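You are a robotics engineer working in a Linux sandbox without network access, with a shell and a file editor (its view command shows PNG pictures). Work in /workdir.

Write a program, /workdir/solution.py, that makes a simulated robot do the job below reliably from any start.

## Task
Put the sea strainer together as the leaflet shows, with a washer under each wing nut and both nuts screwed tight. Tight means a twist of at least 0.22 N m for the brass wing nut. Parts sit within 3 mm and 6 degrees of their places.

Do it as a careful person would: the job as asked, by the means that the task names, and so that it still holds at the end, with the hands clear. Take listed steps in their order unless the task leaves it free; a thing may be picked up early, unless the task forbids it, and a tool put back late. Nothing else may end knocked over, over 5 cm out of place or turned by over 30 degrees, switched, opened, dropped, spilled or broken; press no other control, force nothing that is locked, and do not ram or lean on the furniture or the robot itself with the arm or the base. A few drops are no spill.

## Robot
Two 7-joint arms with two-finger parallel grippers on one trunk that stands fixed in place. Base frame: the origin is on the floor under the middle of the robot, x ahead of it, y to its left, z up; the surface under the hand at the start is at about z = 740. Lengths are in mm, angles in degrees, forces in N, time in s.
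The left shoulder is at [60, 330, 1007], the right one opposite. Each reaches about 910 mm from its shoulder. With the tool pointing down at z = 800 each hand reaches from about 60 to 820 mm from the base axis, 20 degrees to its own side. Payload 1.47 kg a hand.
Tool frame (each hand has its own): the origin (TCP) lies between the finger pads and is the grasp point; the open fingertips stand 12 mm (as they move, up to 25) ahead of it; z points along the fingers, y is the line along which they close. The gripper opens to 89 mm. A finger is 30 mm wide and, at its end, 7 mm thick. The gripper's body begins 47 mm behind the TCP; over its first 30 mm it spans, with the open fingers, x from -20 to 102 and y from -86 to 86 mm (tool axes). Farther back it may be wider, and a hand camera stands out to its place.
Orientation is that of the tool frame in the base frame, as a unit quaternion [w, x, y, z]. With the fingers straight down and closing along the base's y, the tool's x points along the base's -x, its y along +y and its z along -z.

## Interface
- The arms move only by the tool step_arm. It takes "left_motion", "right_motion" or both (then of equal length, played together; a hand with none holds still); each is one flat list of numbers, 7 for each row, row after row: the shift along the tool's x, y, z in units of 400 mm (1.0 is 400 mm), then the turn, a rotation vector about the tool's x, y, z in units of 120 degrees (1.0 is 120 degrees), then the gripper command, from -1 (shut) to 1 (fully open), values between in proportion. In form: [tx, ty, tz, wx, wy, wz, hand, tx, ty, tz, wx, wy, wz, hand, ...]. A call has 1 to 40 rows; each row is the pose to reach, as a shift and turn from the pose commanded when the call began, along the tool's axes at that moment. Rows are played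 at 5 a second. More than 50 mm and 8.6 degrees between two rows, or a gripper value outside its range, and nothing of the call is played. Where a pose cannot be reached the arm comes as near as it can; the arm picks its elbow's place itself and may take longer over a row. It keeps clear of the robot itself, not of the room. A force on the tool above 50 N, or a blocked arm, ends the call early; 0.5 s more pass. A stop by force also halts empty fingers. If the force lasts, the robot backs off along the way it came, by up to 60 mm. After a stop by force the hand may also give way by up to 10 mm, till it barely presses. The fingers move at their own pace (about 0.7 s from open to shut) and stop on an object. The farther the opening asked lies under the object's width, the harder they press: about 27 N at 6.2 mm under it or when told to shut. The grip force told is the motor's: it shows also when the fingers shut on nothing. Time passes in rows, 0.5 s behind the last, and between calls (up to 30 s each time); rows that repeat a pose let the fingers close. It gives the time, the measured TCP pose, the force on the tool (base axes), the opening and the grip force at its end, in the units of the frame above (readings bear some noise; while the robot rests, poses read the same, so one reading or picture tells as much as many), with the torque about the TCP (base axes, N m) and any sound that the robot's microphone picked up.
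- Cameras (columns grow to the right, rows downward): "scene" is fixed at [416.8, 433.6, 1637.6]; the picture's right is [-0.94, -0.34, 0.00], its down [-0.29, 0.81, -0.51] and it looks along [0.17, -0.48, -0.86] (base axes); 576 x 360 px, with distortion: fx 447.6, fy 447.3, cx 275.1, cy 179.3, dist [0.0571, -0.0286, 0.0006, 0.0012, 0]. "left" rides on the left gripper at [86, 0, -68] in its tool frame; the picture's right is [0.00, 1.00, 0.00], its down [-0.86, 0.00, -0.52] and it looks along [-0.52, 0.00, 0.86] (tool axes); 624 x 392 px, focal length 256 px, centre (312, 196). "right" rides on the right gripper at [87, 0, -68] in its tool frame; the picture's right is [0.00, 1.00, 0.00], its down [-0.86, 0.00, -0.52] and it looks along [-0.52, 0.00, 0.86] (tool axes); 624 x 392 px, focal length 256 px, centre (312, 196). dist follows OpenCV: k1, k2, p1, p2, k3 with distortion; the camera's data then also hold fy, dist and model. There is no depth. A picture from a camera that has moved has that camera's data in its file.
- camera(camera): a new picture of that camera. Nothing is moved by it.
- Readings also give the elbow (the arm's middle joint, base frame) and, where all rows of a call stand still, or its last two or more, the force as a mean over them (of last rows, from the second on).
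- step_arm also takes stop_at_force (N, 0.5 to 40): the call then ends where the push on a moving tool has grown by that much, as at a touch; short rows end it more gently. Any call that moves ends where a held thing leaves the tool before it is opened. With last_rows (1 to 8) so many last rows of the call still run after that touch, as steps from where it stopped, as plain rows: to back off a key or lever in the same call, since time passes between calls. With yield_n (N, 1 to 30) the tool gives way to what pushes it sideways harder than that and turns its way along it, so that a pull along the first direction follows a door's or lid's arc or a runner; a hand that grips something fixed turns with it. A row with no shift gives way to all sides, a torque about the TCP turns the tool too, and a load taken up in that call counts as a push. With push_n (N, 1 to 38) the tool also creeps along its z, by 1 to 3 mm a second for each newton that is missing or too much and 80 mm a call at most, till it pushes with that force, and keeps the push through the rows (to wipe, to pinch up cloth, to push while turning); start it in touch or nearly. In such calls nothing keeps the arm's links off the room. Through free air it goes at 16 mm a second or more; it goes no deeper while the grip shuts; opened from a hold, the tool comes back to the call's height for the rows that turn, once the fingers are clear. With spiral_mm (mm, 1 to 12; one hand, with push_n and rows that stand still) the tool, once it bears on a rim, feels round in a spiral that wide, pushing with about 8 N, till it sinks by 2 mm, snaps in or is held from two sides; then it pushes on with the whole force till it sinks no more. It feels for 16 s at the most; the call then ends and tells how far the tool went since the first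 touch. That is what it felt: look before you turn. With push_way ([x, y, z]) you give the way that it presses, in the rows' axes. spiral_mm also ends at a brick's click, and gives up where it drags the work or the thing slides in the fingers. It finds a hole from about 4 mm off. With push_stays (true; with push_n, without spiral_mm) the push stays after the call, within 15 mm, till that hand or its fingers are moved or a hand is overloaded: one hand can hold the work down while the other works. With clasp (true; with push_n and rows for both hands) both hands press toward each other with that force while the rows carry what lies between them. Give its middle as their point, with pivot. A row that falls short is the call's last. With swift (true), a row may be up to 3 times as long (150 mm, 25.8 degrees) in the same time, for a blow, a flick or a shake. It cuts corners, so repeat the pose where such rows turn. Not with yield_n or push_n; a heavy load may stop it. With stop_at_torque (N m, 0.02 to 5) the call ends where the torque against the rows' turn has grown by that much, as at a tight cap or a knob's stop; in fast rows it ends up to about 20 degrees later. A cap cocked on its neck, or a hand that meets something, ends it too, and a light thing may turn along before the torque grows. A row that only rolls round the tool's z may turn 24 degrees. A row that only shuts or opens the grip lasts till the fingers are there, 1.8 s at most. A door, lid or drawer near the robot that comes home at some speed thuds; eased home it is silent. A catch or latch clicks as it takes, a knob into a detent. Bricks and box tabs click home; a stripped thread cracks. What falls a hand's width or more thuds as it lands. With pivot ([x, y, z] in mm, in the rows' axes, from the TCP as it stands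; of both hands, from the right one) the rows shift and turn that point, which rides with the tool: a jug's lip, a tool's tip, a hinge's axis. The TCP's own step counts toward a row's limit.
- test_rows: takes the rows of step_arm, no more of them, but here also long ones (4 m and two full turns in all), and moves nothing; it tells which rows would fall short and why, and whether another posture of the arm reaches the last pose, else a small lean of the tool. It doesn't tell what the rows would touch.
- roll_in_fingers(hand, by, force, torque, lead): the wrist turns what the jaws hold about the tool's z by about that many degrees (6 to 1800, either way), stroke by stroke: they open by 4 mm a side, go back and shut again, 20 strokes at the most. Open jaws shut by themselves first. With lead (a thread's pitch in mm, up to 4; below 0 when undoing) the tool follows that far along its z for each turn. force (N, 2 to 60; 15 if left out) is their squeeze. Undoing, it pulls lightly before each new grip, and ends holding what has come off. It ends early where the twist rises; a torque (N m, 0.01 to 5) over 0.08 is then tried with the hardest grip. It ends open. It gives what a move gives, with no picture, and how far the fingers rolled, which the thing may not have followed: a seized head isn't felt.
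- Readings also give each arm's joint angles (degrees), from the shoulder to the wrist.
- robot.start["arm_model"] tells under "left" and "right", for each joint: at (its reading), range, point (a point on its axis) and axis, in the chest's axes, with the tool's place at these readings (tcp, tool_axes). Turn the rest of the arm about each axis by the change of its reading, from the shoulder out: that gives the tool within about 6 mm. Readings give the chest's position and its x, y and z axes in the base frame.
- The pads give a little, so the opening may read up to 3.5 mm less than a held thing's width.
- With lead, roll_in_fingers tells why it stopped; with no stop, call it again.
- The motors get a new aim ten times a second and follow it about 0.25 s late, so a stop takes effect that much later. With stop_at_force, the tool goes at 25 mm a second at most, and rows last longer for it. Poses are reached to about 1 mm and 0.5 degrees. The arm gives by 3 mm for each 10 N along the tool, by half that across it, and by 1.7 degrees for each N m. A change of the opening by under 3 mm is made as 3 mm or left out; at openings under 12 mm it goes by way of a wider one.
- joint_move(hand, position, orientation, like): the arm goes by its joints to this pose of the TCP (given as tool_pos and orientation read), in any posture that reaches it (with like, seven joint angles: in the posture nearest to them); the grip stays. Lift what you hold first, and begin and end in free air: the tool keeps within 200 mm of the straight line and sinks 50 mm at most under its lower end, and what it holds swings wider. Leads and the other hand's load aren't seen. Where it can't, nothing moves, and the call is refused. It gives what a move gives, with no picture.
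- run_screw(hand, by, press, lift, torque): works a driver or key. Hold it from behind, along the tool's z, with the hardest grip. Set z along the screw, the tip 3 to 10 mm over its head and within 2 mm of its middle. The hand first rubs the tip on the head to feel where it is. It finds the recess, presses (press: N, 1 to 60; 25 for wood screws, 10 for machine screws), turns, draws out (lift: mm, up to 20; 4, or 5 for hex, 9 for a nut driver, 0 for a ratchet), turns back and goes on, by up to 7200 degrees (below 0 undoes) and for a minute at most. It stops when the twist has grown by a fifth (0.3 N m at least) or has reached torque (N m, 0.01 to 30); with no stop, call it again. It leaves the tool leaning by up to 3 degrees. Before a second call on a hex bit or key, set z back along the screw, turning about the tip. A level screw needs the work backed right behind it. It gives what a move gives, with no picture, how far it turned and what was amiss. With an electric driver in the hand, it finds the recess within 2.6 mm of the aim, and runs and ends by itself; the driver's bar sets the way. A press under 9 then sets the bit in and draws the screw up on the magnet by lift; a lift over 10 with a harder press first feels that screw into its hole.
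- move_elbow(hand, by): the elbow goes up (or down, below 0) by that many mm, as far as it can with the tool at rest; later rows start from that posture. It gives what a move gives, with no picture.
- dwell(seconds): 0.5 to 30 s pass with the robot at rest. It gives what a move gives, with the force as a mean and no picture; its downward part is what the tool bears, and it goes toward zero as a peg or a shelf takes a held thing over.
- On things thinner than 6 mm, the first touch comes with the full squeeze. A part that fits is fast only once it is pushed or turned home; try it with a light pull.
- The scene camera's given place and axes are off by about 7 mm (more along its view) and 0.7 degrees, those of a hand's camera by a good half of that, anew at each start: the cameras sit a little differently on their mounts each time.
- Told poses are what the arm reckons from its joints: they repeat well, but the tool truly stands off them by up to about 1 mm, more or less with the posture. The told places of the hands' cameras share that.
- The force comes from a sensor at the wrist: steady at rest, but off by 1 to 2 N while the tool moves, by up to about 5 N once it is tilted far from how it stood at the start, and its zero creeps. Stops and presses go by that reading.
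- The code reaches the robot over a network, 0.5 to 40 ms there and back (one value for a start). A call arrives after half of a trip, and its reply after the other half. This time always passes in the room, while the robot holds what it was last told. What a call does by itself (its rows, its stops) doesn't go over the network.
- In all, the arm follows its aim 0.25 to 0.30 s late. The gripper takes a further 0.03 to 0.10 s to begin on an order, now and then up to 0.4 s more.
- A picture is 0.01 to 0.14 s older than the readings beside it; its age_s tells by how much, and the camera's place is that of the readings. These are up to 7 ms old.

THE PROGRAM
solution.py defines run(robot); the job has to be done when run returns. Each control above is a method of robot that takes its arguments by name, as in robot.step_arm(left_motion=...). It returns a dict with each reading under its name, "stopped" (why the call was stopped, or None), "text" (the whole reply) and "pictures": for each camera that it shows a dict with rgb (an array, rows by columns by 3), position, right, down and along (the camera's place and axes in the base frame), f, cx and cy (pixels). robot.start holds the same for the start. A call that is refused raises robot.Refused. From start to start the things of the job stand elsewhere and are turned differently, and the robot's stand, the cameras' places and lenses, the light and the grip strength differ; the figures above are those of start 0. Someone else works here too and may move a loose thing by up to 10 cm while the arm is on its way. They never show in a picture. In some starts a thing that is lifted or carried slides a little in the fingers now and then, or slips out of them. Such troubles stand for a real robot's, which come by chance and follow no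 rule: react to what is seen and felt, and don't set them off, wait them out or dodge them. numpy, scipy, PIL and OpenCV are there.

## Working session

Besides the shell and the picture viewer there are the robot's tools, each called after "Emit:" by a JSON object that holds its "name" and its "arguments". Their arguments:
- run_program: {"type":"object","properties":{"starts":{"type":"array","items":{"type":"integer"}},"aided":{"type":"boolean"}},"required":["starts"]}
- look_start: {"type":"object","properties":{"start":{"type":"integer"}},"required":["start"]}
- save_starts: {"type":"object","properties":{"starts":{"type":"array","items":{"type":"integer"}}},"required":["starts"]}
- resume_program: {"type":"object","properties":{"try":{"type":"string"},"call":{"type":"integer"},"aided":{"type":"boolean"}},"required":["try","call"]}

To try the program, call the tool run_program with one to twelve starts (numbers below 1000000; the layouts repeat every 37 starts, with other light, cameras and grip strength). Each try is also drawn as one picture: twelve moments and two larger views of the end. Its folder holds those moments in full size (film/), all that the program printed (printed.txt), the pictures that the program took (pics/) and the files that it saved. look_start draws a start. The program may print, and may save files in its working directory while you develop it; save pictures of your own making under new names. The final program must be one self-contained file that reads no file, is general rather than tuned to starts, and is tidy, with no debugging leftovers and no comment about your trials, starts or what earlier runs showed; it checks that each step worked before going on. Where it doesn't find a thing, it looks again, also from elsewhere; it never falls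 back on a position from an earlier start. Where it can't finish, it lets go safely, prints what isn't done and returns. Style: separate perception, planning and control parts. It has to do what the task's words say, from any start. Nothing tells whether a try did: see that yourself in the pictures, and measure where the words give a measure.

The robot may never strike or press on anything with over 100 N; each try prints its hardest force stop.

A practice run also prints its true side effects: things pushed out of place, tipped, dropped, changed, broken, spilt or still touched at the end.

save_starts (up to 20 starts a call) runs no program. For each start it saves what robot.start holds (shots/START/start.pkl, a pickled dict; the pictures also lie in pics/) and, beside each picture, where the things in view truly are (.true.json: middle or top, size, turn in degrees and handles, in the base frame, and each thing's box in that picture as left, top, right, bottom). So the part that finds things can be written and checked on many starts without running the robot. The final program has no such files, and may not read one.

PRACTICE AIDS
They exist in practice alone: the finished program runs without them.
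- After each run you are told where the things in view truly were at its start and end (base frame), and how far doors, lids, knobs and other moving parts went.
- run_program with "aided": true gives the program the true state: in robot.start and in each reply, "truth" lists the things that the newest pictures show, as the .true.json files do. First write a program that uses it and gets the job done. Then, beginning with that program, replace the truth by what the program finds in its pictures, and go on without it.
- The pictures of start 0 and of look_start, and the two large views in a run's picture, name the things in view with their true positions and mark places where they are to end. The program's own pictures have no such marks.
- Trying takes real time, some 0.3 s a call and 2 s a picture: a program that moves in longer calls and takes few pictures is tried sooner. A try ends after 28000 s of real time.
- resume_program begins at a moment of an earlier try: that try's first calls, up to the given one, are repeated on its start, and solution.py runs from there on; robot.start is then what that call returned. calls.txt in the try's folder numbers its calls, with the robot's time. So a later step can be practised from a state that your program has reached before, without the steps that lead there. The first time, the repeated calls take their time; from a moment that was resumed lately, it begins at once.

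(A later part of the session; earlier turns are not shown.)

```bash
cd /workdir; cat src/p3_plan.py
```

```text
# ======================================================================================
# Planning: reach, room, grips and ways
# ======================================================================================

SIDE = {"left": 1.0, "right": -1.0}
SHOULDER = {hand: np.array([60.0, 330.0 * side, 1007.0]) for hand, side in SIDE.items()}
UPPER_ARM, FOREARM, WRIST_OFFSET, WRIST_TO_TCP = 297.7, 351.1, 76.0, 246.8
FOREARM_CRANK = 12.8
LONGEST_STRETCH = UPPER_ARM + FOREARM - 5.0
ROLL_RANGE = (15.0, 325.0)
DOWN = pose(np.diag([-1.0, 1.0, -1.0]))
FULLY_OPEN = 89.0

# A way to take a part, in its own frame: the point between the pads, the line along which they close,
# how far the tips go past that point and by how much they may stay short of that, and the openings on
# the part and on the way to it.
Pinch = namedtuple("Pinch", "point across depth slack width opening may_seat", defaults=(True,))
Plan = namedtuple("Plan", "hand part tool pinch seats cost")


def wrist_of(hand, tools):
    """The wrist's centre for tool poses, when the arm is to be stretched least."""
    axis = tools[..., :3, 2]
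    on_axis = tools[..., :3, 3] - WRIST_TO_TCP * axis
    back = SHOULDER[hand] - on_axis
    return on_axis + WRIST_OFFSET * unit(back - axis * (back * axis).sum(-1)[..., None])


def forearm_of(hand, wrist):
    """The way from the wrist to the elbow, when the elbow stands as high as it can."""
    back = SHOULDER[hand] - wrist
    stretch, back = norm(back)[..., None], unit(back)
    along = np.minimum((stretch ** 2 + FOREARM ** 2 - UPPER_ARM ** 2) / (2 * stretch), FOREARM)
    return back * along + unit(UP - back * back[..., 2:]) * np.sqrt(FOREARM ** 2 - along ** 2)


def outward(hand, tools):
    """The bearing of the wrist from the shoulder."""
    way = tools[..., :3, 3] - WRIST_TO_TCP * tools[..., :3, 2] - SHOULDER[hand]
    return np.degrees(np.arctan2(way[..., 1], way[..., 0]))


def heading_of(tools):
    """How far tools are turned about the upright, their lean left aside."""
    x, z = tools[..., :3, 0], tools[..., :3, 2]
    level = x + (x[..., 2] / (1 - z[..., 2]))[..., None] * (z - UP)
    return np.degrees(np.arctan2(-level[..., 1], -level[..., 0]))


def roll_of(hand, tools):
    """The turn of the wrist's last joint; at 0 the camera stands toward the shoulder."""
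    return (SIDE[hand] * (heading_of(tools) - outward(hand, tools)) + 10) % 360 - 10


def tool_pose(hand, point, roll, lean=0.0, back=0.0):
    """A tool that points at a point from some way back, leaning toward its shoulder."""
    way = bearing(np.asarray(point) - SHOULDER[hand])
    return shift(*point) @ turn(z=way) @ turn(y=-lean) @ turn(z=SIDE[hand] * roll) @ DOWN @ shift(z=-back)


def strain(hand, tools):
    """How awkward tool poses are for an arm; infinite where it cannot take them."""
    wrist = wrist_of(hand, tools)
    stretch, forearm = norm(wrist - SHOULDER[hand]), forearm_of(hand, wrist)
    way, axis, roll = np.radians(outward(hand, tools)), tools[..., :3, 2], roll_of(hand, tools)
    ahead = np.degrees(np.arctan2(axis[..., 0] * np.cos(way) + axis[..., 1] * np.sin(way), -axis[..., 2]))
    aside = np.degrees(np.arcsin(np.clip(abs(axis[..., 1] * np.cos(way) - axis[..., 0] * np.sin(way)), 0, 1)))
    bend = np.degrees(np.arccos(forearm[..., 2] / FOREARM)) - FOREARM_CRANK - ahead
    spare_roll = np.minimum(roll - ROLL_RANGE[0], ROLL_RANGE[1] - roll) - 0.8 * aside
    across = np.maximum(-SIDE[hand] * np.degrees(way) - 50, 0)
    cost = (25 * ramp(stretch, LONGEST_STRETCH - 45, LONGEST_STRETCH) + 10 * ramp(-stretch, -300, -210)
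            + 6 * ramp(-spare_roll, -25, 0) + 0.4 * np.maximum(aside - 20, 0) + 0.1 * np.maximum(-ahead - 15, 0)
            + np.maximum(18 - bend, 0) + across)
    possible = (stretch < LONGEST_STRETCH) & (stretch > 200) & (spare_roll > 0) & (across < 22) & (bend > -12)
    return np.where(possible, cost, np.inf)


def lean_of(tools):
    return np.degrees(np.arccos(np.clip(-tools[..., 2, 2], -1, 1)))


def box_points(boxes, spacing):
    """Points all over the faces of boxes."""
    clouds = []
    for ranges in boxes:
        axes = [np.linspace(a, b, int(np.ceil(abs(b - a) / spacing)) + 1) for a, b in ranges]
        grid = np.stack(np.meshgrid(*axes, indexing="ij"), -1)
        inner = np.zeros(grid.shape[:3], bool)
        inner[1:-1, 1:-1, 1:-1] = True
        clouds.append(grid[~inner])
    return np.vstack(clouds)


class Space:
    """The heights of all that a hand must keep clear of, as it stands now."""

    CELL = GRID_CELL / 2

    def __init__(self, world, skip=None):
        unknown = np.where(world.ground.height > 30, world.ground.height, 0)
        self.arm_heights = self._finer(grow(unknown * world.ground.viewed, 12))
        heights = np.zeros(self.arm_heights.shape, np.float32)
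        solids = [points[start:start + count] for kind, place in world.models(skip)
                  for points in [apply(place, SHAPES[kind].points)]
                  for start, count in zip(SHAPES[kind].starts, SHAPES[kind].counts)]
        for points in sorted(solids, key=lambda points: points[:, 2].max()):
            fill_hull(heights, ((points[:, :2] - GRID_CORNER) / self.CELL - 0.5)[:, ::-1], points[:, 2].max() - TABLE_Z)
        self.heights = np.maximum(heights, self._finer(grow(unknown, 1)))
        self.near_heights, self.wide_heights = grow(self.heights, 1), grow(self.heights, 3)

    @staticmethod
    def _finer(image):
        return cv2.resize(image, None, fx=2, fy=2, interpolation=cv2.INTER_NEAREST)

    def _over(self, heights, points, outside):
        cells = ((points[..., :2] - GRID_CORNER) / self.CELL - 0.5)[..., ::-1]
        return (points[..., 2] - TABLE_Z - look_up(heights, cells, outside)).min(-1)

    def clearance(self, hand, tools, gap, load=None, snug=False):
        """How far each tool pose could sink before the hand, its arm or its load met something."""
        def carried(points):
            return points @ np.swapaxes(tools[..., :3, :3], -1, -2) + tools[..., None, :3, 3]

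        boxes = finger_boxes(gap)
        tips = box_points(boxes[:2] + boxes[4:6], 6.0)
        rest = box_points(boxes[2:4] + boxes[6:] + PALM_BOXES, 13.0)
        room = np.minimum(self._over(self.heights if snug else self.near_heights, carried(tips), Ground.TALLEST),
                          self._over(self.near_heights if snug else self.wide_heights, carried(rest), Ground.TALLEST) - 4)
        if load is not None:
            room = np.minimum(room, self._over(self.wide_heights, carried(load), Ground.TALLEST))
        wrist = wrist_of(hand, tools)
        forearm = forearm_of(hand, wrist)
        links = np.concatenate([wrist[..., None, :] + forearm[..., None, :] * np.linspace(0, 0.8, 6)[:, None],
                                carried(np.array([(0, 0, -200.0), (0, 0, -260.0)]))], axis=-2)
        return np.minimum(room, self._over(self.arm_heights, links, 0.0) - 58)


def route(hand, start, start_roll, goal, space, gap, load=None, margin=18.0):
    """The legs of a way over all obstacles: straight up, across, straight down. None if there is none."""
    ends = (start, goal)
    leans = [swing(-UP, tool[:3, 2]) for tool in ends]
    rolls = (start_roll, roll_of(hand, goal))
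    headings = [outward(hand, tool) + SIDE[hand] * roll for tool, roll in zip(ends, rolls)]
    length = max(norm(goal[:3, 3] - start[:3, 3]), 1.5 * abs(headings[1] - headings[0]), 2 * norm(leans[1] - leans[0]))
    shares = np.linspace(0, 1, int(length / 10) + 2)

    def between(pair, share):
        return pair[0] + (pair[1] - pair[0]) * share

    tools = np.array([shift(*between((start[:3, 3], goal[:3, 3]), share)) @ turn(*between(leans, share))
                      @ turn(z=between(headings, share)) @ DOWN for share in shares])
    for _ in range(3):
        lifts = np.maximum(margin - space.clearance(hand, tools, gap, load), 0)
        lifts = (lifts - 12.0 * abs(np.subtract.outer(*[np.arange(len(tools))] * 2))).max(1)
        tools[:, 2, 3] += np.minimum(np.maximum.accumulate(lifts), np.maximum.accumulate(lifts[::-1])[::-1])
        way = wrist_of(hand, tools) - SHOULDER[hand]
        excess = norm(way[:, :2]) - np.sqrt(np.maximum((LONGEST_STRETCH + 3) ** 2 - way[:, 2] ** 2, 0))
        if excess.max() < 0.5:
            return [[tools[0]], list(tools[1:]), [goal]]
        if excess[-1] > 3 or excess[0] > 8:
            return None
        tools[:, :2, 3] -= unit(way[:, :2]) * np.maximum(excess, 0)[:, None]
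    return None


def viewpoints(hand, point, distance, space, roll, aside=0.0):
    """Tool poses from which the hand's camera sees a point, the handiest and nearest to a roll first."""
    rolls = np.clip(roll + np.arange(-300, 301, 30.0), ROLL_RANGE[0] + 12, ROLL_RANGE[1] - 12)
    options = [(turned, lean) for turned in np.unique(rolls) for lean in (0, 10, 20, 32, 45)]
    tools = np.array([tool_pose(hand, point, turned, lean, distance) @ shift(y=aside) for turned, lean in options])
    lifts = np.maximum(20 - space.clearance(hand, tools, FULLY_OPEN), 0)
    tools[:, 2, 3] += lifts
    costs = strain(hand, tools) + 0.25 * lifts + [0.6 * lean + 0.25 * abs(turned - roll) for turned, lean in options]
    return [(costs[i], tools[i]) for i in np.argsort(costs) if np.isfinite(costs[i])]


def pinches(kind, place):
    x, y = np.eye(3)[:2]
    compass = [turn(z=angle)[:3, 0] for angle in range(0, 360, 15)]
    upright = tilt(place) < 35
    level = compass[:12] if tilt(place) > 165 else [unit(np.cross(UP, place[2, :3]))]
    if kind == "basket":
        return ([Pinch((0, 0, 78), x, 9.0, 6.0, 8.0, 32.0)] if upright
                else [Pinch((0, 0, 30), way, 9.0, 6.0, 61.0, 89.0, False) for way in level])
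    if kind == "seal":
        return [Pinch(40.5 * way + (0, 0, 1.8), way, 2.4, 2.2, 10.5, 29.0) for way in compass]
    if kind == "lid":
        return ([Pinch((0, 0, 24), way, 8.0, 6.0, 50.0, 70.0) for way in compass[:12]] if upright
                else [Pinch((0, 0, 3.5), way, 3.0, 2.5, 64.0, 84.0, False) for way in level])
    if kind == "yoke":
        return ([Pinch((0, 0, 4), x, 3.3, 3.3, 70.0, 89.0)]
                + [Pinch((0, side * 52, 4), y, 3.3, 3.3, 56.0, 72.0, False) for side in (1, -1)]
                + [Pinch((0, side * 50, 4), x, 3.3, 3.3, 24.0, 44.0, False) for side in (1, -1)])
    if kind == "washer":
        return [Pinch((0, 0, 1), way, 4.8, 3.0, 23.5, 36.0) for way in compass[:12]]
    if upright:
        return [Pinch((0, 0, 6), y, 3.5, 2.5, 17.5, 34.0)]
    return [Pinch((0, 0, 17), unit(x - place[2, :3] * place[2, 0]), 7.0, 5.0, 38.6, 54.0, False)]


def grips(kind, place):
    """Tool poses that pinch a part, leaning about the closing line by several angles, with their pinches."""
    floor = {"lid": 14.0, "washer": -5.0, "seal": -0.7}.get(kind, 0.0) if tilt(place) < 35 else -100.0
    leans = (0,) if kind == "washer" else (0, 8, -8, 16, -16, 25, -25, 35, -35)
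    for pinch in pinches(kind, place):
        across, point = place[:3, :3] @ pinch.across, apply(place, pinch.point)
        down = -place[:3, 2] if tilt(place) < 25 else -UP
        down = unit(down - across * np.dot(down, across))
        if abs(across[2]) > 0.42:
            continue
        tip = tip_reach(pinch.width)
        corners = np.array([(x, y * (pinch.width / 2 + 4), tip) for x in (15, -15) for y in (1, -1)])
        for way, lean in itertools.product((across, -across), leans):
            tool = pose(np.c_[np.cross(way, down), way, down], point) @ turn(y=lean)
            tool = tool @ shift(x=np.clip(0.45 * lean, -9, 9), z=pinch.depth - tip)
            lowest = apply(tool, corners)
            sunk = max(floor - apply(inverse(place), lowest)[:, 2].min(), TABLE_Z - lowest[:, 2].min(), 0)
            yield shift(z=sunk) @ tool, pinch


def seat_tools(world, kind, stud, grip, hand):
    """The tool poses that put a held part on its seat, in every way that it may sit, and their costs."""
    seat = world.seat(kind, stud)
    yaws = (0, 180) if kind in ("basket", "yoke") else range(0, 360, 15)
    leans = (0, 2, 4, 6, 8) if stud else (0,)
    way = turn(z=bearing(seat[:3, 3] - SHOULDER[hand]) + 90)[:3, 0]
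    options = list(itertools.product(leans, yaws))
    tools = np.array([turn_about(seat[:3, 3], -lean * way) @ seat @ turn(z=yaw) for lean, yaw in options]) @ inverse(grip)
    tools = shift(z=RELEASE_HEIGHT.get(kind, 0.0)) @ tools
    hover = shift(z=HOVER_HEIGHT - SEAT_HEIGHT[kind] - RELEASE_HEIGHT.get(kind, 0.0))
    costs = np.maximum(strain(hand, tools), strain(hand, hover @ tools)) + [12.0 * lean for lean, _ in options]
    if kind == "nut":
        costs += 0.2 * np.maximum(abs(roll_of(hand, tools) - stroke_rolls(hand)[0]) - 20, 0)
    if kind == "washer":
        costs += 25 * abs(tools[:, :3, 1] @ seat[:3, 1])
    return tools, costs


HOVER_HEIGHT = STUD_TOP + 10.0
RELEASE_HEIGHT = {"seal": 4.0, "washer": 7.0, "nut": 6.0}


def stroke_rolls(hand):
    """The rolls between which a hand turns a nut clockwise by half a turn."""
    return (70.0, 250.0) if hand == "right" else (270.0, 90.0)


def best_seat_tool(world, space, kind, stud, grip, gap, hand, extra=lambda tools: 0.0):
    tools, costs = seat_tools(world, kind, stud, grip, hand)
    costs = costs + extra(tools)
    order = [i for i in np.argsort(costs)[:24] if np.isfinite(costs[i])]
    if order:
        for i, room in zip(order, space.clearance(hand, tools[order], gap, snug=True)):
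            if room > -3.0:
                return tools[i], costs[i]
    return None, np.inf


def shortfall(grip):
    """By how much a held part falls short of upright when the hand leans over as far as it can."""
    down = -grip[:3, 2]
    lean = np.degrees(np.arccos(np.clip(down[2], -1, 1)))
    return max(lean - (58.0 if down[0] < 0 else 34.0), 0.0)


def plans(world, part, stud, hand_cost):
    """Ways to take a part, the best first; hand_cost rates tool poses by how far a hand has to go."""
    kind, space = part.kind, Space(world, part)
    options = list(grips(kind, part.pose))
    if not options:
        return []
    tools = np.array([tool for tool, _ in options])
    standing = tilt(part.pose) < 35
    base = (0.5 if standing else 0.15) * np.degrees(np.arccos(np.clip(
        -tools[:, :3, 2] @ (part.pose[:3, 2] if standing else UP), -1, 1))) + 0.1 * lean_of(tools)
    if kind == "seal":
        heights = np.array([apply(part.pose, pinch.point)[2] for _, pinch in options])
        base += 12 * (heights.max() - heights)
    if kind == "washer" and part.pose[2, 3] > TABLE_Z + 4:
        base += 60 * abs(tools[:, :3, 1] @ world.body[:3, 0])
    for failed in part.failed_grips:
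        base += 30 * (norm(tools[:, :3, 3] - failed[:3, 3]) < 12) * (abs(tools[:, :3, 1] @ failed[:3, 1]) > 0.93)
    ranked = []
    for hand in HANDS:
        costs = base + np.maximum(strain(hand, tools), strain(hand, shift(z=45) @ tools)) + hand_cost(hand, tools)
        ranked += [(costs[i], hand, i) for i in np.flatnonzero(np.isfinite(costs))]
    found = []
    for cost, hand, i in sorted(ranked):
        if len(found) >= 4 and cost > sorted(plan.cost for plan in found)[1]:
            break
        tool, pinch = options[i]
        if space.clearance(hand, tool, pinch.opening) < -2.5:
            cost += 25
            if space.clearance(hand, tool, pinch.width + 9, snug=True) < -2.5:
                continue
            pinch = pinch._replace(opening=pinch.width + 9)
        grip, seat_cost = inverse(tool) @ part.pose, np.inf
        if pinch.may_seat:
            seat_cost = best_seat_tool(world, space, kind, stud, grip, pinch.width + 10, hand)[1]
        detour = 90 + 20 * (standing and not pinch.may_seat) + 0.8 * shortfall(grip) + 60 * (shortfall(grip) > 33)
        found.append(Plan(hand, part, tool, pinch, np.isfinite(seat_cost), cost + min(seat_cost, 89) if
                          np.isfinite(seat_cost) else cost + detour))
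    return sorted(found, key=lambda plan: plan.cost)


def seating_hand(world, kind, stud):
    """The hand that is nearer to a part's seat."""
    return min(HANDS, key=lambda hand: norm(world.seat(kind, stud)[:3, 3] - SHOULDER[hand]))


def free_spots(world, space, part, hand, next_hand):
    """Bare places on the bench for a held part, handy for this hand and for the one that takes it next."""
    busy = ~world.ground.smooth | (space.heights[::2, ::2] > 0)
    busy = cv2.medianBlur(busy.view(np.uint8), 3)
    room = cv2.distanceTransform(1 - busy, cv2.DIST_L2, 5)[::4, ::4] * GRID_CELL - SHAPES[part.kind].radius
    spots = world.ground.cells[::4, ::4]
    costs = 0.8 * np.maximum(50 - room, 0) + 0.04 * norm(spots - part.middle[:2])
    for user in (hand, next_hand):
        costs += 0.25 * np.maximum(abs(norm(spots - SHOULDER[user][:2]) - 530) - 90, 0)
    costs[room < 8] = np.inf
    chosen = []
    while len(chosen) < 14 and np.isfinite(costs.min()):
        best = np.unravel_index(costs.argmin(), costs.shape)
        chosen.append((costs[best], spots[best]))
        costs[norm(spots - spots[best]) < 45] = np.inf
    return chosen


def set_down_tools(world, part, stud, grip, gap, hand):
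    """Tool poses that stand a held part on a free spot as upright as can be, the best first."""
    kind, space = part.kind, Space(world, part)
    next_hand = seating_hand(world, kind, stud)
    load = apply(grip, SHAPES[kind].points)
    lowest = np.vstack([load, box_points(finger_boxes(gap)[::4], 40.0)])
    righting = swing(UP, -grip[:3, 2])
    full = norm(righting)
    leans = [full] if full < 20 else [lean for lean in (full, 58.0, 52.0, 45.0, 34.0, 20.0, 0.0) if lean <= min(full, 58)]
    tools, costs = [], []
    for lean, yaw in itertools.product(leans, range(0, 360, 20)):
        attitude = turn(z=yaw) @ DOWN @ turn(*(-unit(righting) * lean))
        place = attitude @ grip
        attitude = shift(*-apply(place, SHAPES[kind].middle)[:2], TABLE_Z - apply(attitude, lowest)[:, 2].min()) @ attitude
        cost = 0.9 * (full - lean) + 0.1 * lean + 40 * (full - lean > 33)
        if kind == "yoke":
            cost += 15 * abs(place[:3, 1] @ world.body[:3, 0])
        tools.append(attitude)
        costs.append(cost)
    ranked = []
    for spot_cost, spot in free_spots(world, space, part, hand, next_hand):
        there = shift(*spot) @ np.array(tools)
        total = spot_cost + np.array(costs) + np.maximum(strain(hand, there), strain(hand, shift(z=50) @ there))
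        ranked += [(total[i], there[i]) for i in np.flatnonzero(np.isfinite(total))]
    ranked.sort(key=lambda entry: entry[0])
    return (tool for _, tool in ranked if space.clearance(hand, tool, min(gap + 16, FULLY_OPEN)) > -2.5)


def fork_tool(hand, nut, roll):
    """The tool over a nut, its tips beside the wings, with the least lean that lets the arm reach; or None."""
    tips = nut[:3, 3] + (0, 0, 14.0)
    for lean in np.arange(0, 12.1, 1.0):
        tool = tool_pose(hand, tips, roll, lean, tip_reach(13.0))
        if np.isfinite(strain(hand, shift(z=14) @ tool)):
            return tool
    return None
```

```bash
cd /workdir; cat src/p4_ctl.py; cat dev/hook.py; cat build.py
```

```text
# ======================================================================================
# Control: one arm
# ======================================================================================

class Setback(Exception):
    """A step did not go as planned; it may be tried again."""


class Unfinished(Exception):
    """The job cannot be taken any further."""


Load = namedtuple("Load", "part grip width")


def nearest_on(path, tool):
    """The pose on a path of straight pieces that lies nearest to a tool's place."""
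    options = []
    for start, end in zip(path, path[1:]):
        way = end[:3, 3] - start[:3, 3]
        share = np.clip(np.dot(tool[:3, 3] - start[:3, 3], way) / (np.dot(way, way) + 1e-9), 0, 1)
        options.append(shift(*way * share) @ start @ turn(*rotation_vector(inverse(start) @ end) * share))
    return min(options, key=lambda option: norm(option[:3, 3] - tool[:3, 3]))


class Arm:
    """Plays moves on one arm and keeps its last readings, its commanded pose and what it holds."""

    def __init__(self, robot, hand, camera):
        self.robot, self.hand, self.camera = robot, hand, camera
        self.readings = robot.start
        self.aim, self.gap_aim = self.tool, FULLY_OPEN
        self.load = None
        self.parked = False

    def _reading(self, name):
        return np.array(self.readings[f"{self.hand}_{name}"], float)

    @property
    def tool(self):
        w, x, y, z = self._reading("orientation")
        return pose(Rotation.from_quat([x, y, z, w]).as_matrix(), self._reading("tool_pos"))

    @property
    def gap(self):
        return float(self._reading("finger_gap"))

    @property
    def squeeze(self):
        return float(self._reading("grip_force"))

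    @property
    def force(self):
        return self._reading("force")

    @property
    def twist(self):
        """The torque that works against a clockwise turn about the upright."""
        return float(self._reading("torque")[2])

    @property
    def roll(self):
        """The commanded roll, on the same winding as the wrist's last joint."""
        wound = self._reading("joint angles")[6] + 168.0
        return wound + wrap(roll_of(self.hand, self.aim) - wound)

    def view(self, picture=None):
        picture = picture or self.robot.camera(camera=self.hand)["pictures"][self.hand]
        return View(picture, self.camera, self.tool, self.gap)

    def _rows(self, tools, gaps):
        rows, turned = [], np.zeros(3)
        for tool, gap in zip(tools, gaps):
            step = inverse(self.aim) @ tool
            vector = rotation_vector(step)
            way = unit(vector if norm(vector) > 1e-6 else turned)
            turned = min((vector + laps * 360 * way for laps in (0, 1, -1)), key=lambda option: norm(option - turned))
            rows += [*(step[:3, 3] / 400), *(turned / 120), np.clip(gap / 44.5 - 1, -1, 1)]
        return {f"{self.hand}_motion": [float(value) for value in rows]}

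    def _steps(self, legs, pace):
        """Cuts legs, each a list of poses, into rows of even length."""
        rows, last = [], self.aim
        for leg in legs:
            knots = [last] + list(leg)
            moves = [(b[:3, 3] - a[:3, 3], rotation_vector(inverse(a) @ b)) for a, b in zip(knots, knots[1:])]
            ends = np.cumsum([max(norm(way) / pace, norm(vector) / 8.0, 1e-9) for way, vector in moves])
            if ends[-1] > 1e-3:
                count = int(np.ceil(ends[-1]))
                for mark in np.interp(np.linspace(0, ends[-1], count + 1)[1:], np.r_[0, ends], np.arange(len(knots))):
                    i = min(int(mark), len(moves) - 1)
                    rows.append(shift(*moves[i][0] * (mark - i)) @ knots[i] @ turn(*moves[i][1] * (mark - i)))
            last = knots[-1]
        return rows or [last]

    def play(self, tools, **options):
        """Plays rows; returns whether a touch or a twist that was asked to end them did so."""
        self.parked = False
        resumed = 0
        while tools:
            chunk = tools[:40 if norm(rotation_vector(inverse(self.aim) @ tools[:21][-1])) < 80 or len(tools) < 21 else 20]
            self.readings = self.robot.step_arm(**self._rows(chunk, [self.gap_aim] * len(chunk)), **options)
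            stop = self.readings["stopped"]
            if stop and "row's line" in stop:
                self.aim = nearest_on([self.aim] + chunk, self.tool)
            else:
                self.aim = self.tool if stop else chunk[-1]
            if stop and "left the tool" in stop:
                if self.load and not self.holds():
                    raise Setback(f"the {self.load.part.kind} slipped out of the fingers")
                resumed += 1
                if resumed > 6:
                    raise Setback("the hand keeps stopping")
                reached = np.argmin([norm(tool[:3, 3] - self.aim[:3, 3]) + norm(rotation_vector(inverse(tool) @ self.aim))
                                     for tool in chunk])
                tools = self._steps([[tools[reached]]], 25.0) + tools[reached + 1:]
            elif stop and ("asked" in stop or "spiral_mm" in options and "limit" not in stop):
                return True
            elif stop:
                raise Setback(f"the {self.hand} arm was stopped: {stop}")
            else:
                tools = tools[len(chunk):]
        return False

    def holds(self):
        return self.gap > 0.5 * self.load.width and self.squeeze > 0.3

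    def reaches(self, legs):
        rows = self._steps(legs, 150.0)
        rows = rows[::-max(len(rows) // 12, 1)][::-1]
        return "fall short" not in self.robot.test_rows(**self._rows(rows, [self.gap_aim] * len(rows)))["text"]

    def follow(self, legs, pace=45.0):
        goal = legs[-1][-1]
        self.play(self._steps(legs, pace))
        miss = inverse(goal) @ self.tool
        if norm(miss[:3, 3]) > 8 or norm(rotation_vector(miss)) > 5:
            raise Setback(f"the {self.hand} arm fell short of its pose")
        self.aim = self.tool

    def move(self, goal, pace=25.0):
        self.follow([[goal]], pace)

    def lower(self, goal, force=4.0, pace=2.5, last=4.0):
        """Goes straight to a pose, the last millimetres very slowly; returns whether it touched on the way."""
        way = goal[:3, 3] - self.aim[:3, 3]
        rows = self._steps([[shift(*-unit(way) * min(last, norm(way))) @ goal]], pace)
        count = int(np.ceil(min(last, norm(way)) / 0.9))
        rows += [shift(*(rows[-1][:3, 3] - goal[:3, 3]) * share) @ goal for share in np.linspace(1, 0, count + 1)[1:]]
        return self.play(rows, stop_at_force=force)

    def set_gap(self, gap):
        self.gap_aim = gap
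        self.play([self.aim] * 2)

    def press(self, tools, force, **options):
        """Plays rows while pressing straight down."""
        way = [float(value) for value in -self.aim[2, :3]]
        self.play(tools, push_n=force, push_way=way, **options)
        self.aim = shift(z=-0.3 * force) @ self.tool

    def spin_rows(self, angle, pace, sink=0.0):
        count = int(np.ceil(abs(angle) / pace))
        return [self.aim @ shift(z=sink * share) @ turn(z=angle * share) for share in np.linspace(0, 1, count + 1)[1:]]
# ---- development hook (not part of the final program) ----
import pickle as _pk, time as _time, traceback as _tb, os as _os, copy as _copy
np.set_printoptions(precision=1, suppress=True, linewidth=200)
_KIND={'strainer basket':'basket','lid seal':'seal','clear lid':'lid','lid yoke':'yoke','steel washer':'washer','brass wing nut':'nut'}
class _S: n=0; calls=0; truth=[]; job=None; t0=_time.time(); views=[]
_J=open('joints.txt','w')
def _p(*a): print(f'[{_S.calls}]',*a)
def _f(T): return f"{T[:3,3]} hd{float(heading_of(T)):.0f} ln{float(lean_of(T)):.0f}"
def _terr(kind,P):
    T=[t for t in _S.truth if _KIND.get(t['name'])==kind]
    m=apply(P,SHAPES[kind].middle);s=f'{m} tl{tilt(P):.0f}'
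    if not T: return s
    t=min(T,key=lambda t:norm(m-t['centre']))
    yaw=bearing(P[:3,0])+(90 if kind in('yoke','basket') else 0)
    return s+f" | err{m-t['centre']} tl{t['tilt']}"+(f" dyaw{wrap(yaw-t['yaw'],180):.1f}" if kind in('yoke','basket','nut') else '')
class _Robot:
    def __init__(s,r): s._r=r; s.start=r.start; s.Refused=r.Refused
    def __getattr__(s,name):
        f=getattr(s._r,name)
        def g(**k):
            r=f(**k);_S.calls+=1
            if name=='camera': _S.truth=r.get('truth') or []
            else:
                x=[l for l in r['text'].split('\n') if l.startswith(('heard','the right tool went','the left tool went')) or 'fall short' in l]
                if r.get('stopped') and 'asked' not in r['stopped']: x.append('STOP '+r['stopped'])
                for h in HANDS:
                    if h+'_motion' in k and name=='step_arm': _J.write(repr((_S.calls,h,r[h+'_tool_pos'],r[h+'_orientation'],r[h+'_joint angles'],r[h+'_elbow']))+'\n');_J.flush()
                if x: _p('   ',' / '.join(x)[:260])
            return r
        return g
def _wrap(cls,name,after=None,before=None):
    f=getattr(cls,name)
    def g(s,*a,**k):
        if before: before(s,*a,**k)
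        r=f(s,*a,**k)
        if after: after(r,s,*a,**k)
        return r
    setattr(cls,name,g)
def _flush():
    for v,d in _S.views:
        d['models']=_S.job.world.models() if _S.job else []; d['corr']=v.camera.correction; d['cal']=v.camera.calibrated; d['tint']=v.camera.table_colour
        _pk.dump(d,open(f"w{v.n:03d}.pkl",'wb'))
    _S.views=[]
_view=Arm.view
def _v(s,picture=None):
    _flush()
    pic=picture or s.robot.camera(camera=s.hand)['pictures'][s.hand]
    v=_view(s,pic);v.n=_S.n;_S.n+=1
    _S.views.append((v,dict(pic=pic,hand=s.hand,tool=s.tool,gap=s.gap,truth=_S.truth,before=_S.job.world.models() if _S.job else [],load=s.load and (s.load.part.kind,s.load.grip),call=_S.calls)));return v
Arm.view=_v
def _snap(job,tag):
    _flush();_p('==',tag,'clock',max(a.readings['clock'] for a in job.arms.values()),'real %.0f'%(_time.time()-_S.t0),'cpu %.0f'%_time.process_time())
def _surv(r,s):
    w=s.world;_p('body',w.body[:3,3],'%.2f'%bearing(w.body[:3,0]),[(c.correction[:3,3],rotation_vector(c.correction).round(2).tolist()) for c in w.cameras.values()])
    _S.truth=list({(t['name'],tuple(t.get('centre',[0]))):t for t in s.arms['left'].robot.start.get('truth',[])}.values())
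    for p in w.parts: _p('  ',p.kind,'MISSING' if p.pose is None else '%.2f '%p.score+_terr(p.kind,p.pose))
    np.savez_compressed('ground.npz',h=w.ground.height,s=w.ground.smooth,v=w.ground.viewed)
_wrap(Job,'survey',_surv)
_wrap(Job,'install',before=lambda s,*a:_snap(s,f'install {a}'))
_wrap(Job,'screw',before=lambda s,*a:_snap(s,f'screw {a}'))
_wrap(Job,'take',before=lambda s,p:_p('take',f'v{_S.n-1}',p.hand,_f(p.tool),'seats' if p.seats else 'DETOUR','c%.0f'%p.cost,'sc%.2f'%p.part.score,_terr(p.part.kind,p.part.pose)))
_wrap(World,'in_hand',lambda r,s,part,v,grip:_p('  held',f'v{v.n}','%.2f/%.1f'%(r.score,r.seen),'slid',(inverse(v.tool)@r.pose)[:3,3]-grip[:3,3],rotation_vector(inverse(v.tool)@r.pose@inverse(grip)),_terr(part.kind,r.pose)))
_wrap(World,'on_seat',lambda r,s,part,vs,g:_p('  on_seat',f'v{vs[-1].n}','%.2f/%.1f'%(r[0].score,r[0].seen),r[1][:3,3],_terr(part.kind,r[0].pose)))
_wrap(Job,'insert',lambda r,s,arm,tool:_p('  insert',r,_f(tool),'off',arm.tool[:3,3]-tool[:3,3],'F',arm.force,'gap',arm.gap))
_wrap(Job,'let_go',before=lambda s,arm,*a:_p('  let_go',_f(arm.tool),'gap',arm.gap,'F',arm.force))
_wrap(Job,'stroke',lambda r,s,arm,nut,ang,tw,pace:r is not None and _p('  stroke stop %.3f'%r,'of',tw,'roll %.0f'%arm.roll))
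_wrap(Arm,'set_gap',lambda r,s,g:g==0 and _p('  closed',s.gap,s.squeeze,'z',s.tool[2,3],'F',s.force))
_wrap(Job,'study',before=lambda s,p:_p('  study',p.kind))
_wrap(Part,'forget',before=lambda s:_p('  lost',s.kind,f'v{_S.n-1}',s.last_place))
_run=run
def run(robot):
    init=Job.__init__
    def i2(s,r): init(s,r);_S.job=s
    Job.__init__=i2
    try: _run(_Robot(robot))
    except Exception: print(_tb.format_exc())
    _snap(_S.job,'end')
import glob,sys
s=''.join(open(f).read() for f in sorted(glob.glob('/workdir/src/p*.py')))
open('/workdir/dev/sol.py','w').write(s)
for f in sys.argv[1:]:
    if f!='final': s+='\n\n'+open(f).read()
if sys.argv[1:]: open('/workdir/solution.py','w').write(s)
```

```bash
cd /workdir; head -c 29000 src/p5_job.py
```

```text
# ======================================================================================
# The job
# ======================================================================================

TIGHT_TWIST, SNUG_TWIST = 0.32, 0.14
FORK_GAP, FORK_CLEAR_GAP, FORK_PLAY = 13.0, 49.0, 17.0


class Job:
    def __init__(self, robot):
        self.world = World()
        self.arms = {hand: Arm(robot, hand, self.world.cameras[hand]) for hand in HANDS}
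        self.first_views = {hand: arm.view(robot.start["pictures"][hand]) for hand, arm in self.arms.items()}
        self.tight = set()

    # ---- getting about ----

    def travel(self, arm, goal, gap=None):
        """Takes a hand to a pose over all obstacles; returns False, without moving it, if it cannot get there."""
        for other in self.arms.values():
            if other is not arm:
                self.park(other)
        return self._go(arm, goal, gap)

    def _go(self, arm, goal, gap):
        load = arm.load and apply(arm.load.grip, SHAPES[arm.load.part.kind].points)
        space = Space(self.world, arm.load and arm.load.part)
        legs = route(arm.hand, arm.aim, arm.roll, goal, space, arm.gap, load)
        if legs and gap is not None and abs(gap - arm.gap_aim) > 1:
            risen = legs[0][0]
            legs = route(arm.hand, risen, arm.roll, goal, space, gap)
            legs = legs and [[risen]] + legs
            if not legs or not arm.reaches(legs):
                return False
            if norm(legs[1][0][:3, 3] - arm.aim[:3, 3]) > 2:
                arm.follow(legs[:2])
            arm.gap_aim, legs = gap, legs[2:]
        elif not legs or not arm.reaches(legs):
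            return False
        arm.follow(legs, 30.0 if arm.load else 45.0)
        return True

    def park(self, arm):
        """Takes a hand out of the other's way, to its own side."""
        if arm.parked:
            return
        spot = (300.0, 430.0 * SIDE[arm.hand], TABLE_Z + Ground.TALLEST + 55)
        rolls = (np.clip(arm.roll, 60, 280), 130.0)
        if not any(self._go(arm, tool_pose(arm.hand, spot, roll), FULLY_OPEN) for roll in rolls):
            raise Setback(f"the {arm.hand} arm found no way aside")
        arm.parked = True

    def hand_cost(self, hand, tools):
        arm = self.arms[hand]
        return 6.0 * arm.parked + 0.03 * abs(roll_of(hand, tools) - arm.roll)

    # ---- looking ----

    def look(self, arm):
        view = arm.view()
        if arm.load:
            arm.load.part.pose = view.tool @ arm.load.grip
        self.world.update(view)
        return view

    def view_of(self, point, distance, hands=HANDS, roll=None, aside=0.0):
        """Brings a camera to look at a point; returns its arm, or None."""
        space = Space(self.world)
        options = [(cost + 8 * self.arms[hand].parked, hand, tool) for hand in hands for cost, tool in
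                   viewpoints(hand, point, distance, space, self.arms[hand].roll if roll is None else roll, aside)[:3]]
        for _, hand, tool in sorted(options, key=lambda option: option[0]):
            if self.travel(self.arms[hand], tool, FULLY_OPEN):
                return self.arms[hand]
        return None

    def survey(self):
        """Finds the body, learns from it how each camera sits, and takes stock of the bench."""
        world = self.world
        for view in self.first_views.values():
            world.spot_body(view)
        for point in self.search_points():
            if world.body_rating > 0.3:
                break
            arm = self.view_of(point, 330.0)
            if arm:
                world.spot_body(arm.view())
        if world.body is None:
            raise Unfinished("the strainer's body was not found")
        poses, views = [], []
        for hand in HANDS:
            own = []
            for roll, distance, aside in ((45, 240, 0), (125, 170, 70), (215, 200, -80), (295, 120, 0), (170, 260, 40)):
                if self.view_of(apply(world.body, (0, 0, 80)), distance, [hand], roll, aside):
                    own.append(self.arms[hand].view())
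                    world.spot_body(own[-1])
                if len(own) == 4:
                    break
            poses.append(calibrate(own, world.body, []) if own else None)
            views += own
        if any(place is None for place in poses):
            raise Unfinished("the cameras could not be calibrated on the body")
        step = inverse(poses[0]) @ poses[1]
        world.body = poses[0] @ shift(*step[:3, 3] / 2) @ turn(z=wrap(rotation_vector(step)[2], 180) / 2)
        for view in list(self.first_views.values()) + views:
            world.update(view)

    def search_points(self):
        points = [np.array([x, y, TABLE_Z]) for x in (420.0, 620.0, 820.0) for y in (-440.0, -220.0, 0.0, 220.0, 440.0)]
        return sorted(points, key=lambda point: (point[1] > 0, norm(point - (620, 0, TABLE_Z))))

    def find(self, kind):
        """The loose parts of a kind whose places are known; searches the bench while there are none."""
        world = self.world

        def known():
            return [part for part in world.parts if part.kind == kind and part.state == LOOSE and part.pose is not None]

        hints = [part.last_place for part in world.parts
                 if part.kind == kind and part.state == LOOSE and part.last_place is not None]
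        looks = [((*hint[:2], TABLE_Z + 60 * world.by_body(hint)), 170.0, roll) for hint in hints for roll in (None, 110, 290)]
        looks += [(apply(world.body @ turn(z=angle), (90, 0, 20)), 150.0, None) for angle in range(45, 360, 90)]
        for roll in (60, 240):
            looks += [(point, 210.0, roll) for point in self.search_points()]
        for count, (point, distance, roll) in enumerate(looks):
            if known():
                break
            if count == len(looks) // 2:
                world.ruled_out.clear()
            arm = self.view_of(point, distance, roll=roll)
            if arm:
                self.look(arm)
        if not known():
            raise Unfinished(f"no {kind} was found")
        return known()

    # ---- taking and putting down ----

    def approach(self, kind, stud):
        """Brings a hand over a part, looking and planning anew as it nears; returns the plan."""
        last, stage = None, 0
        for _ in range(9):
            options = sorted((plan for part in self.find(kind) for plan in plans(self.world, part, stud, self.hand_cost)[:4]),
                             key=lambda plan: plan.cost - 25 * self._continues(plan, last))
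            if stage == 2 and options and self._continues(options[0], last):
                return options[0]
            stage = min(stage, 1) if options and last and options[0].hand == last.hand and norm(
                options[0].part.middle - last.tool[:3, 3]) < 130 else 0
            for plan in options:
                top = apply(plan.part.pose, SHAPES[kind].points)[:, 2].max()
                height = top + (105.0, 52.0)[stage] - plan.tool[2, 3]
                space, arm = Space(self.world), self.arms[plan.hand]
                over = shift(z=max(height, 25.0)) @ plan.tool
                over = shift(z=max(8 - space.clearance(plan.hand, over, FULLY_OPEN), 0)) @ over
                if self.travel(arm, over, FULLY_OPEN):
                    break
                plan.part.failed_grips.append(plan.tool)
            else:
                self.study(self.find(kind)[0])
                last, stage = None, 0
                continue
            self.look(arm)
            last, stage = plan, stage + 1
        raise Setback(f"no hand got a good way to the {kind}")

    @staticmethod
    def _continues(plan, last):
        if last is None or plan.hand != last.hand:
            return False
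        step = inverse(last.tool) @ plan.tool
        return bool(norm(step[:3, 3]) < 9 and norm(rotation_vector(step)) < 12)

    def study(self, part):
        """Looks at a part and what surrounds it from two sides."""
        point = part.middle
        for roll in (80, 260):
            arm = self.view_of(point, 150.0, roll=roll)
            if arm:
                self.look(arm)

    def take(self, plan):
        """Grips a part, lifts it a little and finds how it sits in the fingers."""
        arm, part, pinch = self.arms[plan.hand], plan.part, plan.pinch
        top = apply(part.pose, SHAPES[part.kind].points)[:, 2].max()
        tips = apply(plan.tool, box_points(finger_boxes(pinch.opening)[::4], 40.0))[:, 2].min()
        arm.gap_aim = pinch.opening
        arm.follow([[shift(z=arm.aim[2, 3] - plan.tool[2, 3]) @ plan.tool], [shift(z=max(top + 5 - tips, 6)) @ plan.tool]], 12.0)
        to_table = tips < TABLE_Z + 1.5
        arm.lower(shift(z=-2.5 * to_table) @ plan.tool, last=6.0 if to_table else 2.0)
        short = arm.tool[2, 3] - plan.tool[2, 3]
        part.failed_grips.append(plan.tool)
        if short > pinch.slack:
            raise Setback(f"a finger met something over the {part.kind}")
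        arm.set_gap(0.0)
        width = arm.gap
        if abs(width - pinch.width) > 4.5 and not (part.kind == "nut" and 12 < width < 43):
            arm.set_gap(pinch.opening)
            part.views = []
            raise Setback(f"the fingers did not close on the {part.kind}")
        off = inverse(arm.tool) @ plan.tool
        part.state = HELD
        arm.load = Load(part, shift(off[0, 3], 0, off[2, 3]) @ inverse(plan.tool) @ part.pose, width)
        arm.move(shift(z=16 + max(-Space(self.world, part).clearance(
            arm.hand, arm.aim, width, apply(arm.load.grip, SHAPES[part.kind].points)), 0)) @ arm.aim, 8.0)
        self.check_load(arm)
        part.failed_grips.clear()

    def check_load(self, arm):
        """Makes sure that the hand still holds its part and measures how; returns the view."""
        part = arm.load.part
        if not arm.holds():
            raise Setback(f"the {part.kind} slipped out of the fingers")
        view = arm.view()
        found = self.world.in_hand(part, view, arm.load.grip)
        if found.score > 0.35:
            arm.load = arm.load._replace(grip=inverse(view.tool) @ found.pose)
        part.put(view.tool @ arm.load.grip)
        return view

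    def let_go(self, arm, by=14.0):
        """Opens the fingers; the part is then taken to be where it was held."""
        part, grip, width = arm.load
        arm.load, part.state = None, LOOSE
        part.put(arm.tool @ grip)
        arm.set_gap(min(max(width, arm.gap) + by, FULLY_OPEN))

    def set_down(self, arm, stud):
        """Stands the held part on a free spot, as upright as the hand can."""
        part, grip, _ = arm.load
        for tool in itertools.islice(set_down_tools(self.world, part, stud, grip, arm.gap, arm.hand), 0, 40, 2):
            if self.travel(arm, shift(z=18) @ tool):
                break
        else:
            raise Setback(f"no free spot was in reach for the {part.kind}")
        arm.lower(shift(z=-8) @ tool, force=3.0, pace=1.6, last=1.0)
        self.let_go(arm, 16.0)
        if tilt(part.pose) < 40:
            part.put(shift(*part.pose[:2, 3], TABLE_Z) @ turn(*swing(part.pose[:3, 2], UP)) @ pose(part.pose[:3, :3]))
        arm.move(shift(z=45) @ arm.aim @ shift(z=-12), 12.0)

    def recover(self):
        """After a setback: frees the hands, and forgets the place of a part that fell."""
        for arm in self.arms.values():
            if arm.load and arm.holds():
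                try:
                    self.set_down(arm, None)
                except Setback:
                    pass
            if arm.load and not arm.holds():
                part, grip, width = arm.load
                arm.load = None
                part.put(arm.tool @ grip)
                part.forget()
                arm.set_gap(min(width + 16, FULLY_OPEN))
            if arm.load:
                raise Unfinished(f"the {arm.load.part.kind} could not be put down")

    # ---- putting a part in its place ----

    def line_up(self, arm, stud):
        """Holds the part over its seat; returns the tool pose that seats it, or None if the hand cannot."""
        world, part = self.world, arm.load.part
        rise = shift(z=HOVER_HEIGHT - SEAT_HEIGHT[part.kind] - RELEASE_HEIGHT.get(part.kind, 0.0))
        goal, offset = None, np.eye(4)
        for _ in range(5):
            def nearness(tools):
                return (0.03 if goal is None else 0.5) * abs(roll_of(arm.hand, tools) - arm.roll)

            tool, _ = best_seat_tool(world, Space(world, part), part.kind, stud, arm.load.grip, arm.gap + 10, arm.hand, nearness)
            if tool is None:
                return None
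            tool = offset @ tool
            if goal is None:
                if not self.travel(arm, rise @ tool):
                    return None
            else:
                step = inverse(rise @ goal) @ rise @ tool
                if norm(step[:3, 3]) < 2.5 and norm(rotation_vector(step)) < 2.5:
                    return tool
                arm.follow([[shift(z=4) @ rise @ tool], [rise @ tool]], 12.0)
            goal = tool
            offset = world.body_in(self.check_load(arm)) @ inverse(world.body)
        return goal

    def insert(self, arm, tool):
        """Lowers the held part to its seat, feeling for the way in if it catches; returns whether it got there."""
        kind = arm.load.part.kind
        entry = shift(z={"basket": 22.0, "seal": 7.0, "lid": 12.0}.get(kind, STUD_TOP + 2.5 - SEAT_HEIGHT[kind]
                                                                   - RELEASE_HEIGHT.get(kind, 0.0))) @ tool
        end = shift(z=0.0 if kind == "washer" else -3.0) @ tool
        allowed = {"yoke": 4.0, "washer": 5.0, "nut": 6.0}.get(kind, 3.0)
        arm.move(shift(z=arm.aim[2, 3] - tool[2, 3]) @ tool, 10.0)
        if not arm.lower(entry, pace=4.5, last=1.0):
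            arm.lower(end, pace=1.5, last=1.0)
        if arm.tool[2, 3] - tool[2, 3] > allowed and kind != "seal":
            arm.press([arm.aim] * 5, 5.0, spiral_mm=3.0)
        return arm.tool[2, 3] - tool[2, 3] < allowed

    def seat(self, arm, stud):
        """Puts the held part in its place; returns False if this grip does not allow it."""
        part = arm.load.part
        for _ in range(3):
            tool = self.line_up(arm, stud)
            if tool is None:
                return False
            if self.insert(arm, tool):
                break
            arm.move(shift(z=TABLE_Z + HOVER_HEIGHT + 4 - (arm.tool @ arm.load.grip)[2, 3]) @ arm.aim, 8.0)
            self.check_load(arm)
        else:
            raise Setback(f"the {part.kind} did not go into its place")
        if part.kind == "nut":
            arm.press(arm.spin_rows(min(200.0, self._spare_turn(arm)), 12.0), 4.0)
        self.let_go(arm, 10.0 if part.kind == "seal" else 14.0)
        self.confirm(arm, part, stud)
        return True

    @staticmethod
    def _spare_turn(arm):
        """How far the wrist can still turn clockwise."""
        return ROLL_RANGE[1] - arm.roll if arm.hand == "right" else arm.roll - ROLL_RANGE[0]

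    def confirm(self, arm, part, stud):
        """Looks whether a part that was let go sits in its place."""
        world, kind = self.world, part.kind
        seat = world.seat(kind, stud)
        guess = seat @ turn(z=bearing((inverse(seat) @ part.pose)[:3, 0]))
        if kind == "nut":
            guess = shift(z=part.pose[2, 3] - seat[2, 3]) @ guess
        arm.move(shift(z=30) @ arm.aim, 15.0)
        arm.set_gap(FULLY_OPEN if kind != "seal" else arm.gap_aim)
        part.stud, views = stud, []
        part.put(guess)
        for further in (False, True):
            if further and not self.view_of(seat[:3, 3], 70.0, [arm.hand], 80.0 if arm.roll > 170 else 260.0):
                break
            views.append(arm.view())
            found, offset = world.on_seat(part, views, guess)
            if found.score > 0.4 and self._sits(kind, offset) and (further or kind != "seal"):
                part.state = SEATED
                part.put(seat @ offset if kind == "nut" else guess)
                return
        part.stud = None
        if found.score > KEPT_SCORE:
            part.put(found.pose, found.score, views)
        else:
            part.forget()
        raise Setback(f"the {kind} does not sit in its place")

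    @staticmethod
    def _sits(kind, offset):
        aside, high, lean = {"seal": (2.2, 1.6, 1.8), "nut": (2.0, 13.0, 12.0), "washer": (2.0, 6.0, 15.0)}.get(kind, (3.0, 2.5, 4.0))
        turned = abs(wrap(bearing(offset[:3, 0]), 180)) if kind == "basket" else 0.0
        return norm(offset[:2, 3]) < aside and -3 < offset[2, 3] < high and tilt(offset) < lean and turned < 6

    def install(self, kind, stud=None):
        """Gets one part from wherever it lies into its place."""
        for _ in range(30):
            try:
                plan = self.approach(kind, stud)
                arm = self.arms[plan.hand]
                self.take(plan)
                if not (plan.seats and self.seat(arm, stud)):
                    self.set_down(arm, stud)
            except Setback as setback:
                print(f"Trying again: {setback}.")
                self.recover()
            if self.world.seated(kind, stud):
                return
        raise Unfinished(f"the {kind} could not be put in its place")

    # ---- screwing the nuts down ----

    def measure_nut(self, arm, nut):
        """Finds a nut's height and the bearing of its wings; returns its height over its seat."""
        seat = self.world.seat("nut", nut.stud)
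        view = arm.view()
        found, offset = self.world.on_seat(nut, [view], nut.pose)
        if found.score < 0.5:
            found, offset = max((self.world.on_seat(nut, [view], nut.pose @ turn(z=yaw)) for yaw in range(0, 180, 30)),
                                key=lambda result: result[0].score)
        if found.score > 0.35:
            nut.put(seat @ shift(z=offset[2, 3]) @ turn(z=bearing(offset[:3, 0])))
        return nut.pose[2, 3] - seat[2, 3]

    def straddle(self, nut):
        """Brings the open fingers down on both sides of a nut's wings; returns the arm."""
        arm = self.arms[seating_hand(self.world, "nut", nut.stud)]
        for height in (14.0, 0.0):
            first = stroke_rolls(arm.hand)[0]
            wings = SIDE[arm.hand] * (bearing(nut.pose[:3, 0]) - bearing(nut.pose[:3, 3] - SHOULDER[arm.hand]))
            tool = fork_tool(arm.hand, nut.pose, first + wrap(wings - first + 45 * SIDE[arm.hand], 180) - 45 * SIDE[arm.hand])
            if tool is None or not self.travel(arm, shift(z=14.0) @ tool, FORK_CLEAR_GAP):
                raise Setback("a wing nut is out of reach")
            if height:
                self.measure_nut(arm, nut)
            elif arm.lower(tool, force=6.0):
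                raise Setback("a finger met something over a wing nut")
        return arm

    def stroke(self, arm, nut, angle, twist, pace):
        """Turns a nut between the half-closed fingers; returns the twist reached if that ended the turn."""
        arm.set_gap(FORK_GAP)
        start, rest, roll = arm.aim, arm.twist, arm.roll
        stopped = arm.play(arm.spin_rows(angle + FORK_PLAY, pace, angle / 360 * THREAD_PITCH), stop_at_torque=twist)
        reached = arm.twist - rest
        turned = max(abs(arm.roll - roll) - FORK_PLAY, 0.0)
        sunk = shift(z=-turned / 360 * THREAD_PITCH)
        nut.put(sunk @ nut.pose @ turn(z=-turned))
        arm.move(sunk @ start @ turn(z=turned))
        arm.set_gap(FORK_CLEAR_GAP)
        return reached if stopped else None

    def screw(self, stud, down_to, twist, most=40):
        """Screws a nut down till it is that near its seat or the twist is reached; returns whether it was."""
        nut = self.world.seated("nut", stud)
        arm = self.straddle(nut)
        height = self.measure_nut(arm, nut)
        for _ in range(most):
            if height < down_to:
                break
            if self._spare_turn(arm) < 110:
                arm.play(arm.spin_rows(-180, 22.0))
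            angle = min(self._spare_turn(arm) - FORK_PLAY - 10, 180.0)
            reached = self.stroke(arm, nut, angle, twist, 20.0 if down_to > 0 else 4.0)
            if reached is not None:
                return True
            height = self.measure_nut(arm, nut)
            arm.move(shift(z=fork_tool(arm.hand, nut.pose, 170.0)[2, 3] - arm.aim[2, 3]) @ arm.aim)
        return False

    def tighten(self, stud):
        nut = self.world.seated("nut", stud)
        arm = self.straddle(nut)
        arm.set_gap(FORK_GAP)
        rest, start, roll = arm.twist, arm.aim, arm.roll
        for _ in range(70):
            arm.play(arm.spin_rows(3.0, 1.5))
            print("tight %.1f %.3f" % (arm.roll - roll, arm.twist - rest), arm.gap, arm.squeeze, arm.force)
            if abs(arm.twist - rest) > TIGHT_TWIST or self._spare_turn(arm) < 5:
                break
        self.tight.add(stud)
        turned = max(abs(arm.roll - roll) - FORK_PLAY, 0.0)
        nut.put(nut.pose @ turn(z=-turned))
        arm.move(start @ turn(z=turned))
        arm.set_gap(FORK_CLEAR_GAP)

    def fasten(self, studs):
        """Runs both nuts down, so that the yoke stays level, and then tightens them in turn."""
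        first, second = studs
        self.screw(first, 1.2, SNUG_TWIST)
        self.install("nut", second)
        self.screw(second, 1.2, SNUG_TWIST)
        for _ in range(12):
            stud = max(studs, key=lambda side: self.world.seated("nut", side).pose[2, 3])
            if self.screw(stud, -5.0, SNUG_TWIST, 1):
                break
        for stud in studs * 2:
            self.tighten(stud)

    # ---- the whole ----

    def assemble(self):
        self.survey()
        for kind in ("basket", "seal", "lid", "yoke"):
            self.install(kind)
        studs = (1, -1)
        for stud in studs:
            self.install("washer", stud)
        self.install("nut", studs[0])
        self.fasten(studs)

    def withdraw(self):
        self.recover()
        for arm in self.arms.values():
            self.park(arm)

    def left_undone(self):
        undone = [f"the {part.kind} is not in its place" for part in self.world.parts if part.state != SEATED]
        return undone + ["a wing nut is not tight"] * (2 - len(self.tight))


def run(robot):
    job = Job(robot)
    for step in (job.assemble, job.withdraw):
        try:
            step()
        except (Unfinished, Setback, robot.Refused) as trouble:
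            print(f"Stopped: {trouble}.")
    undone = job.left_undone()
    print("Not done: " + "; ".join(undone) + "." if undone else "The strainer is put together and both nuts are tight.")
```

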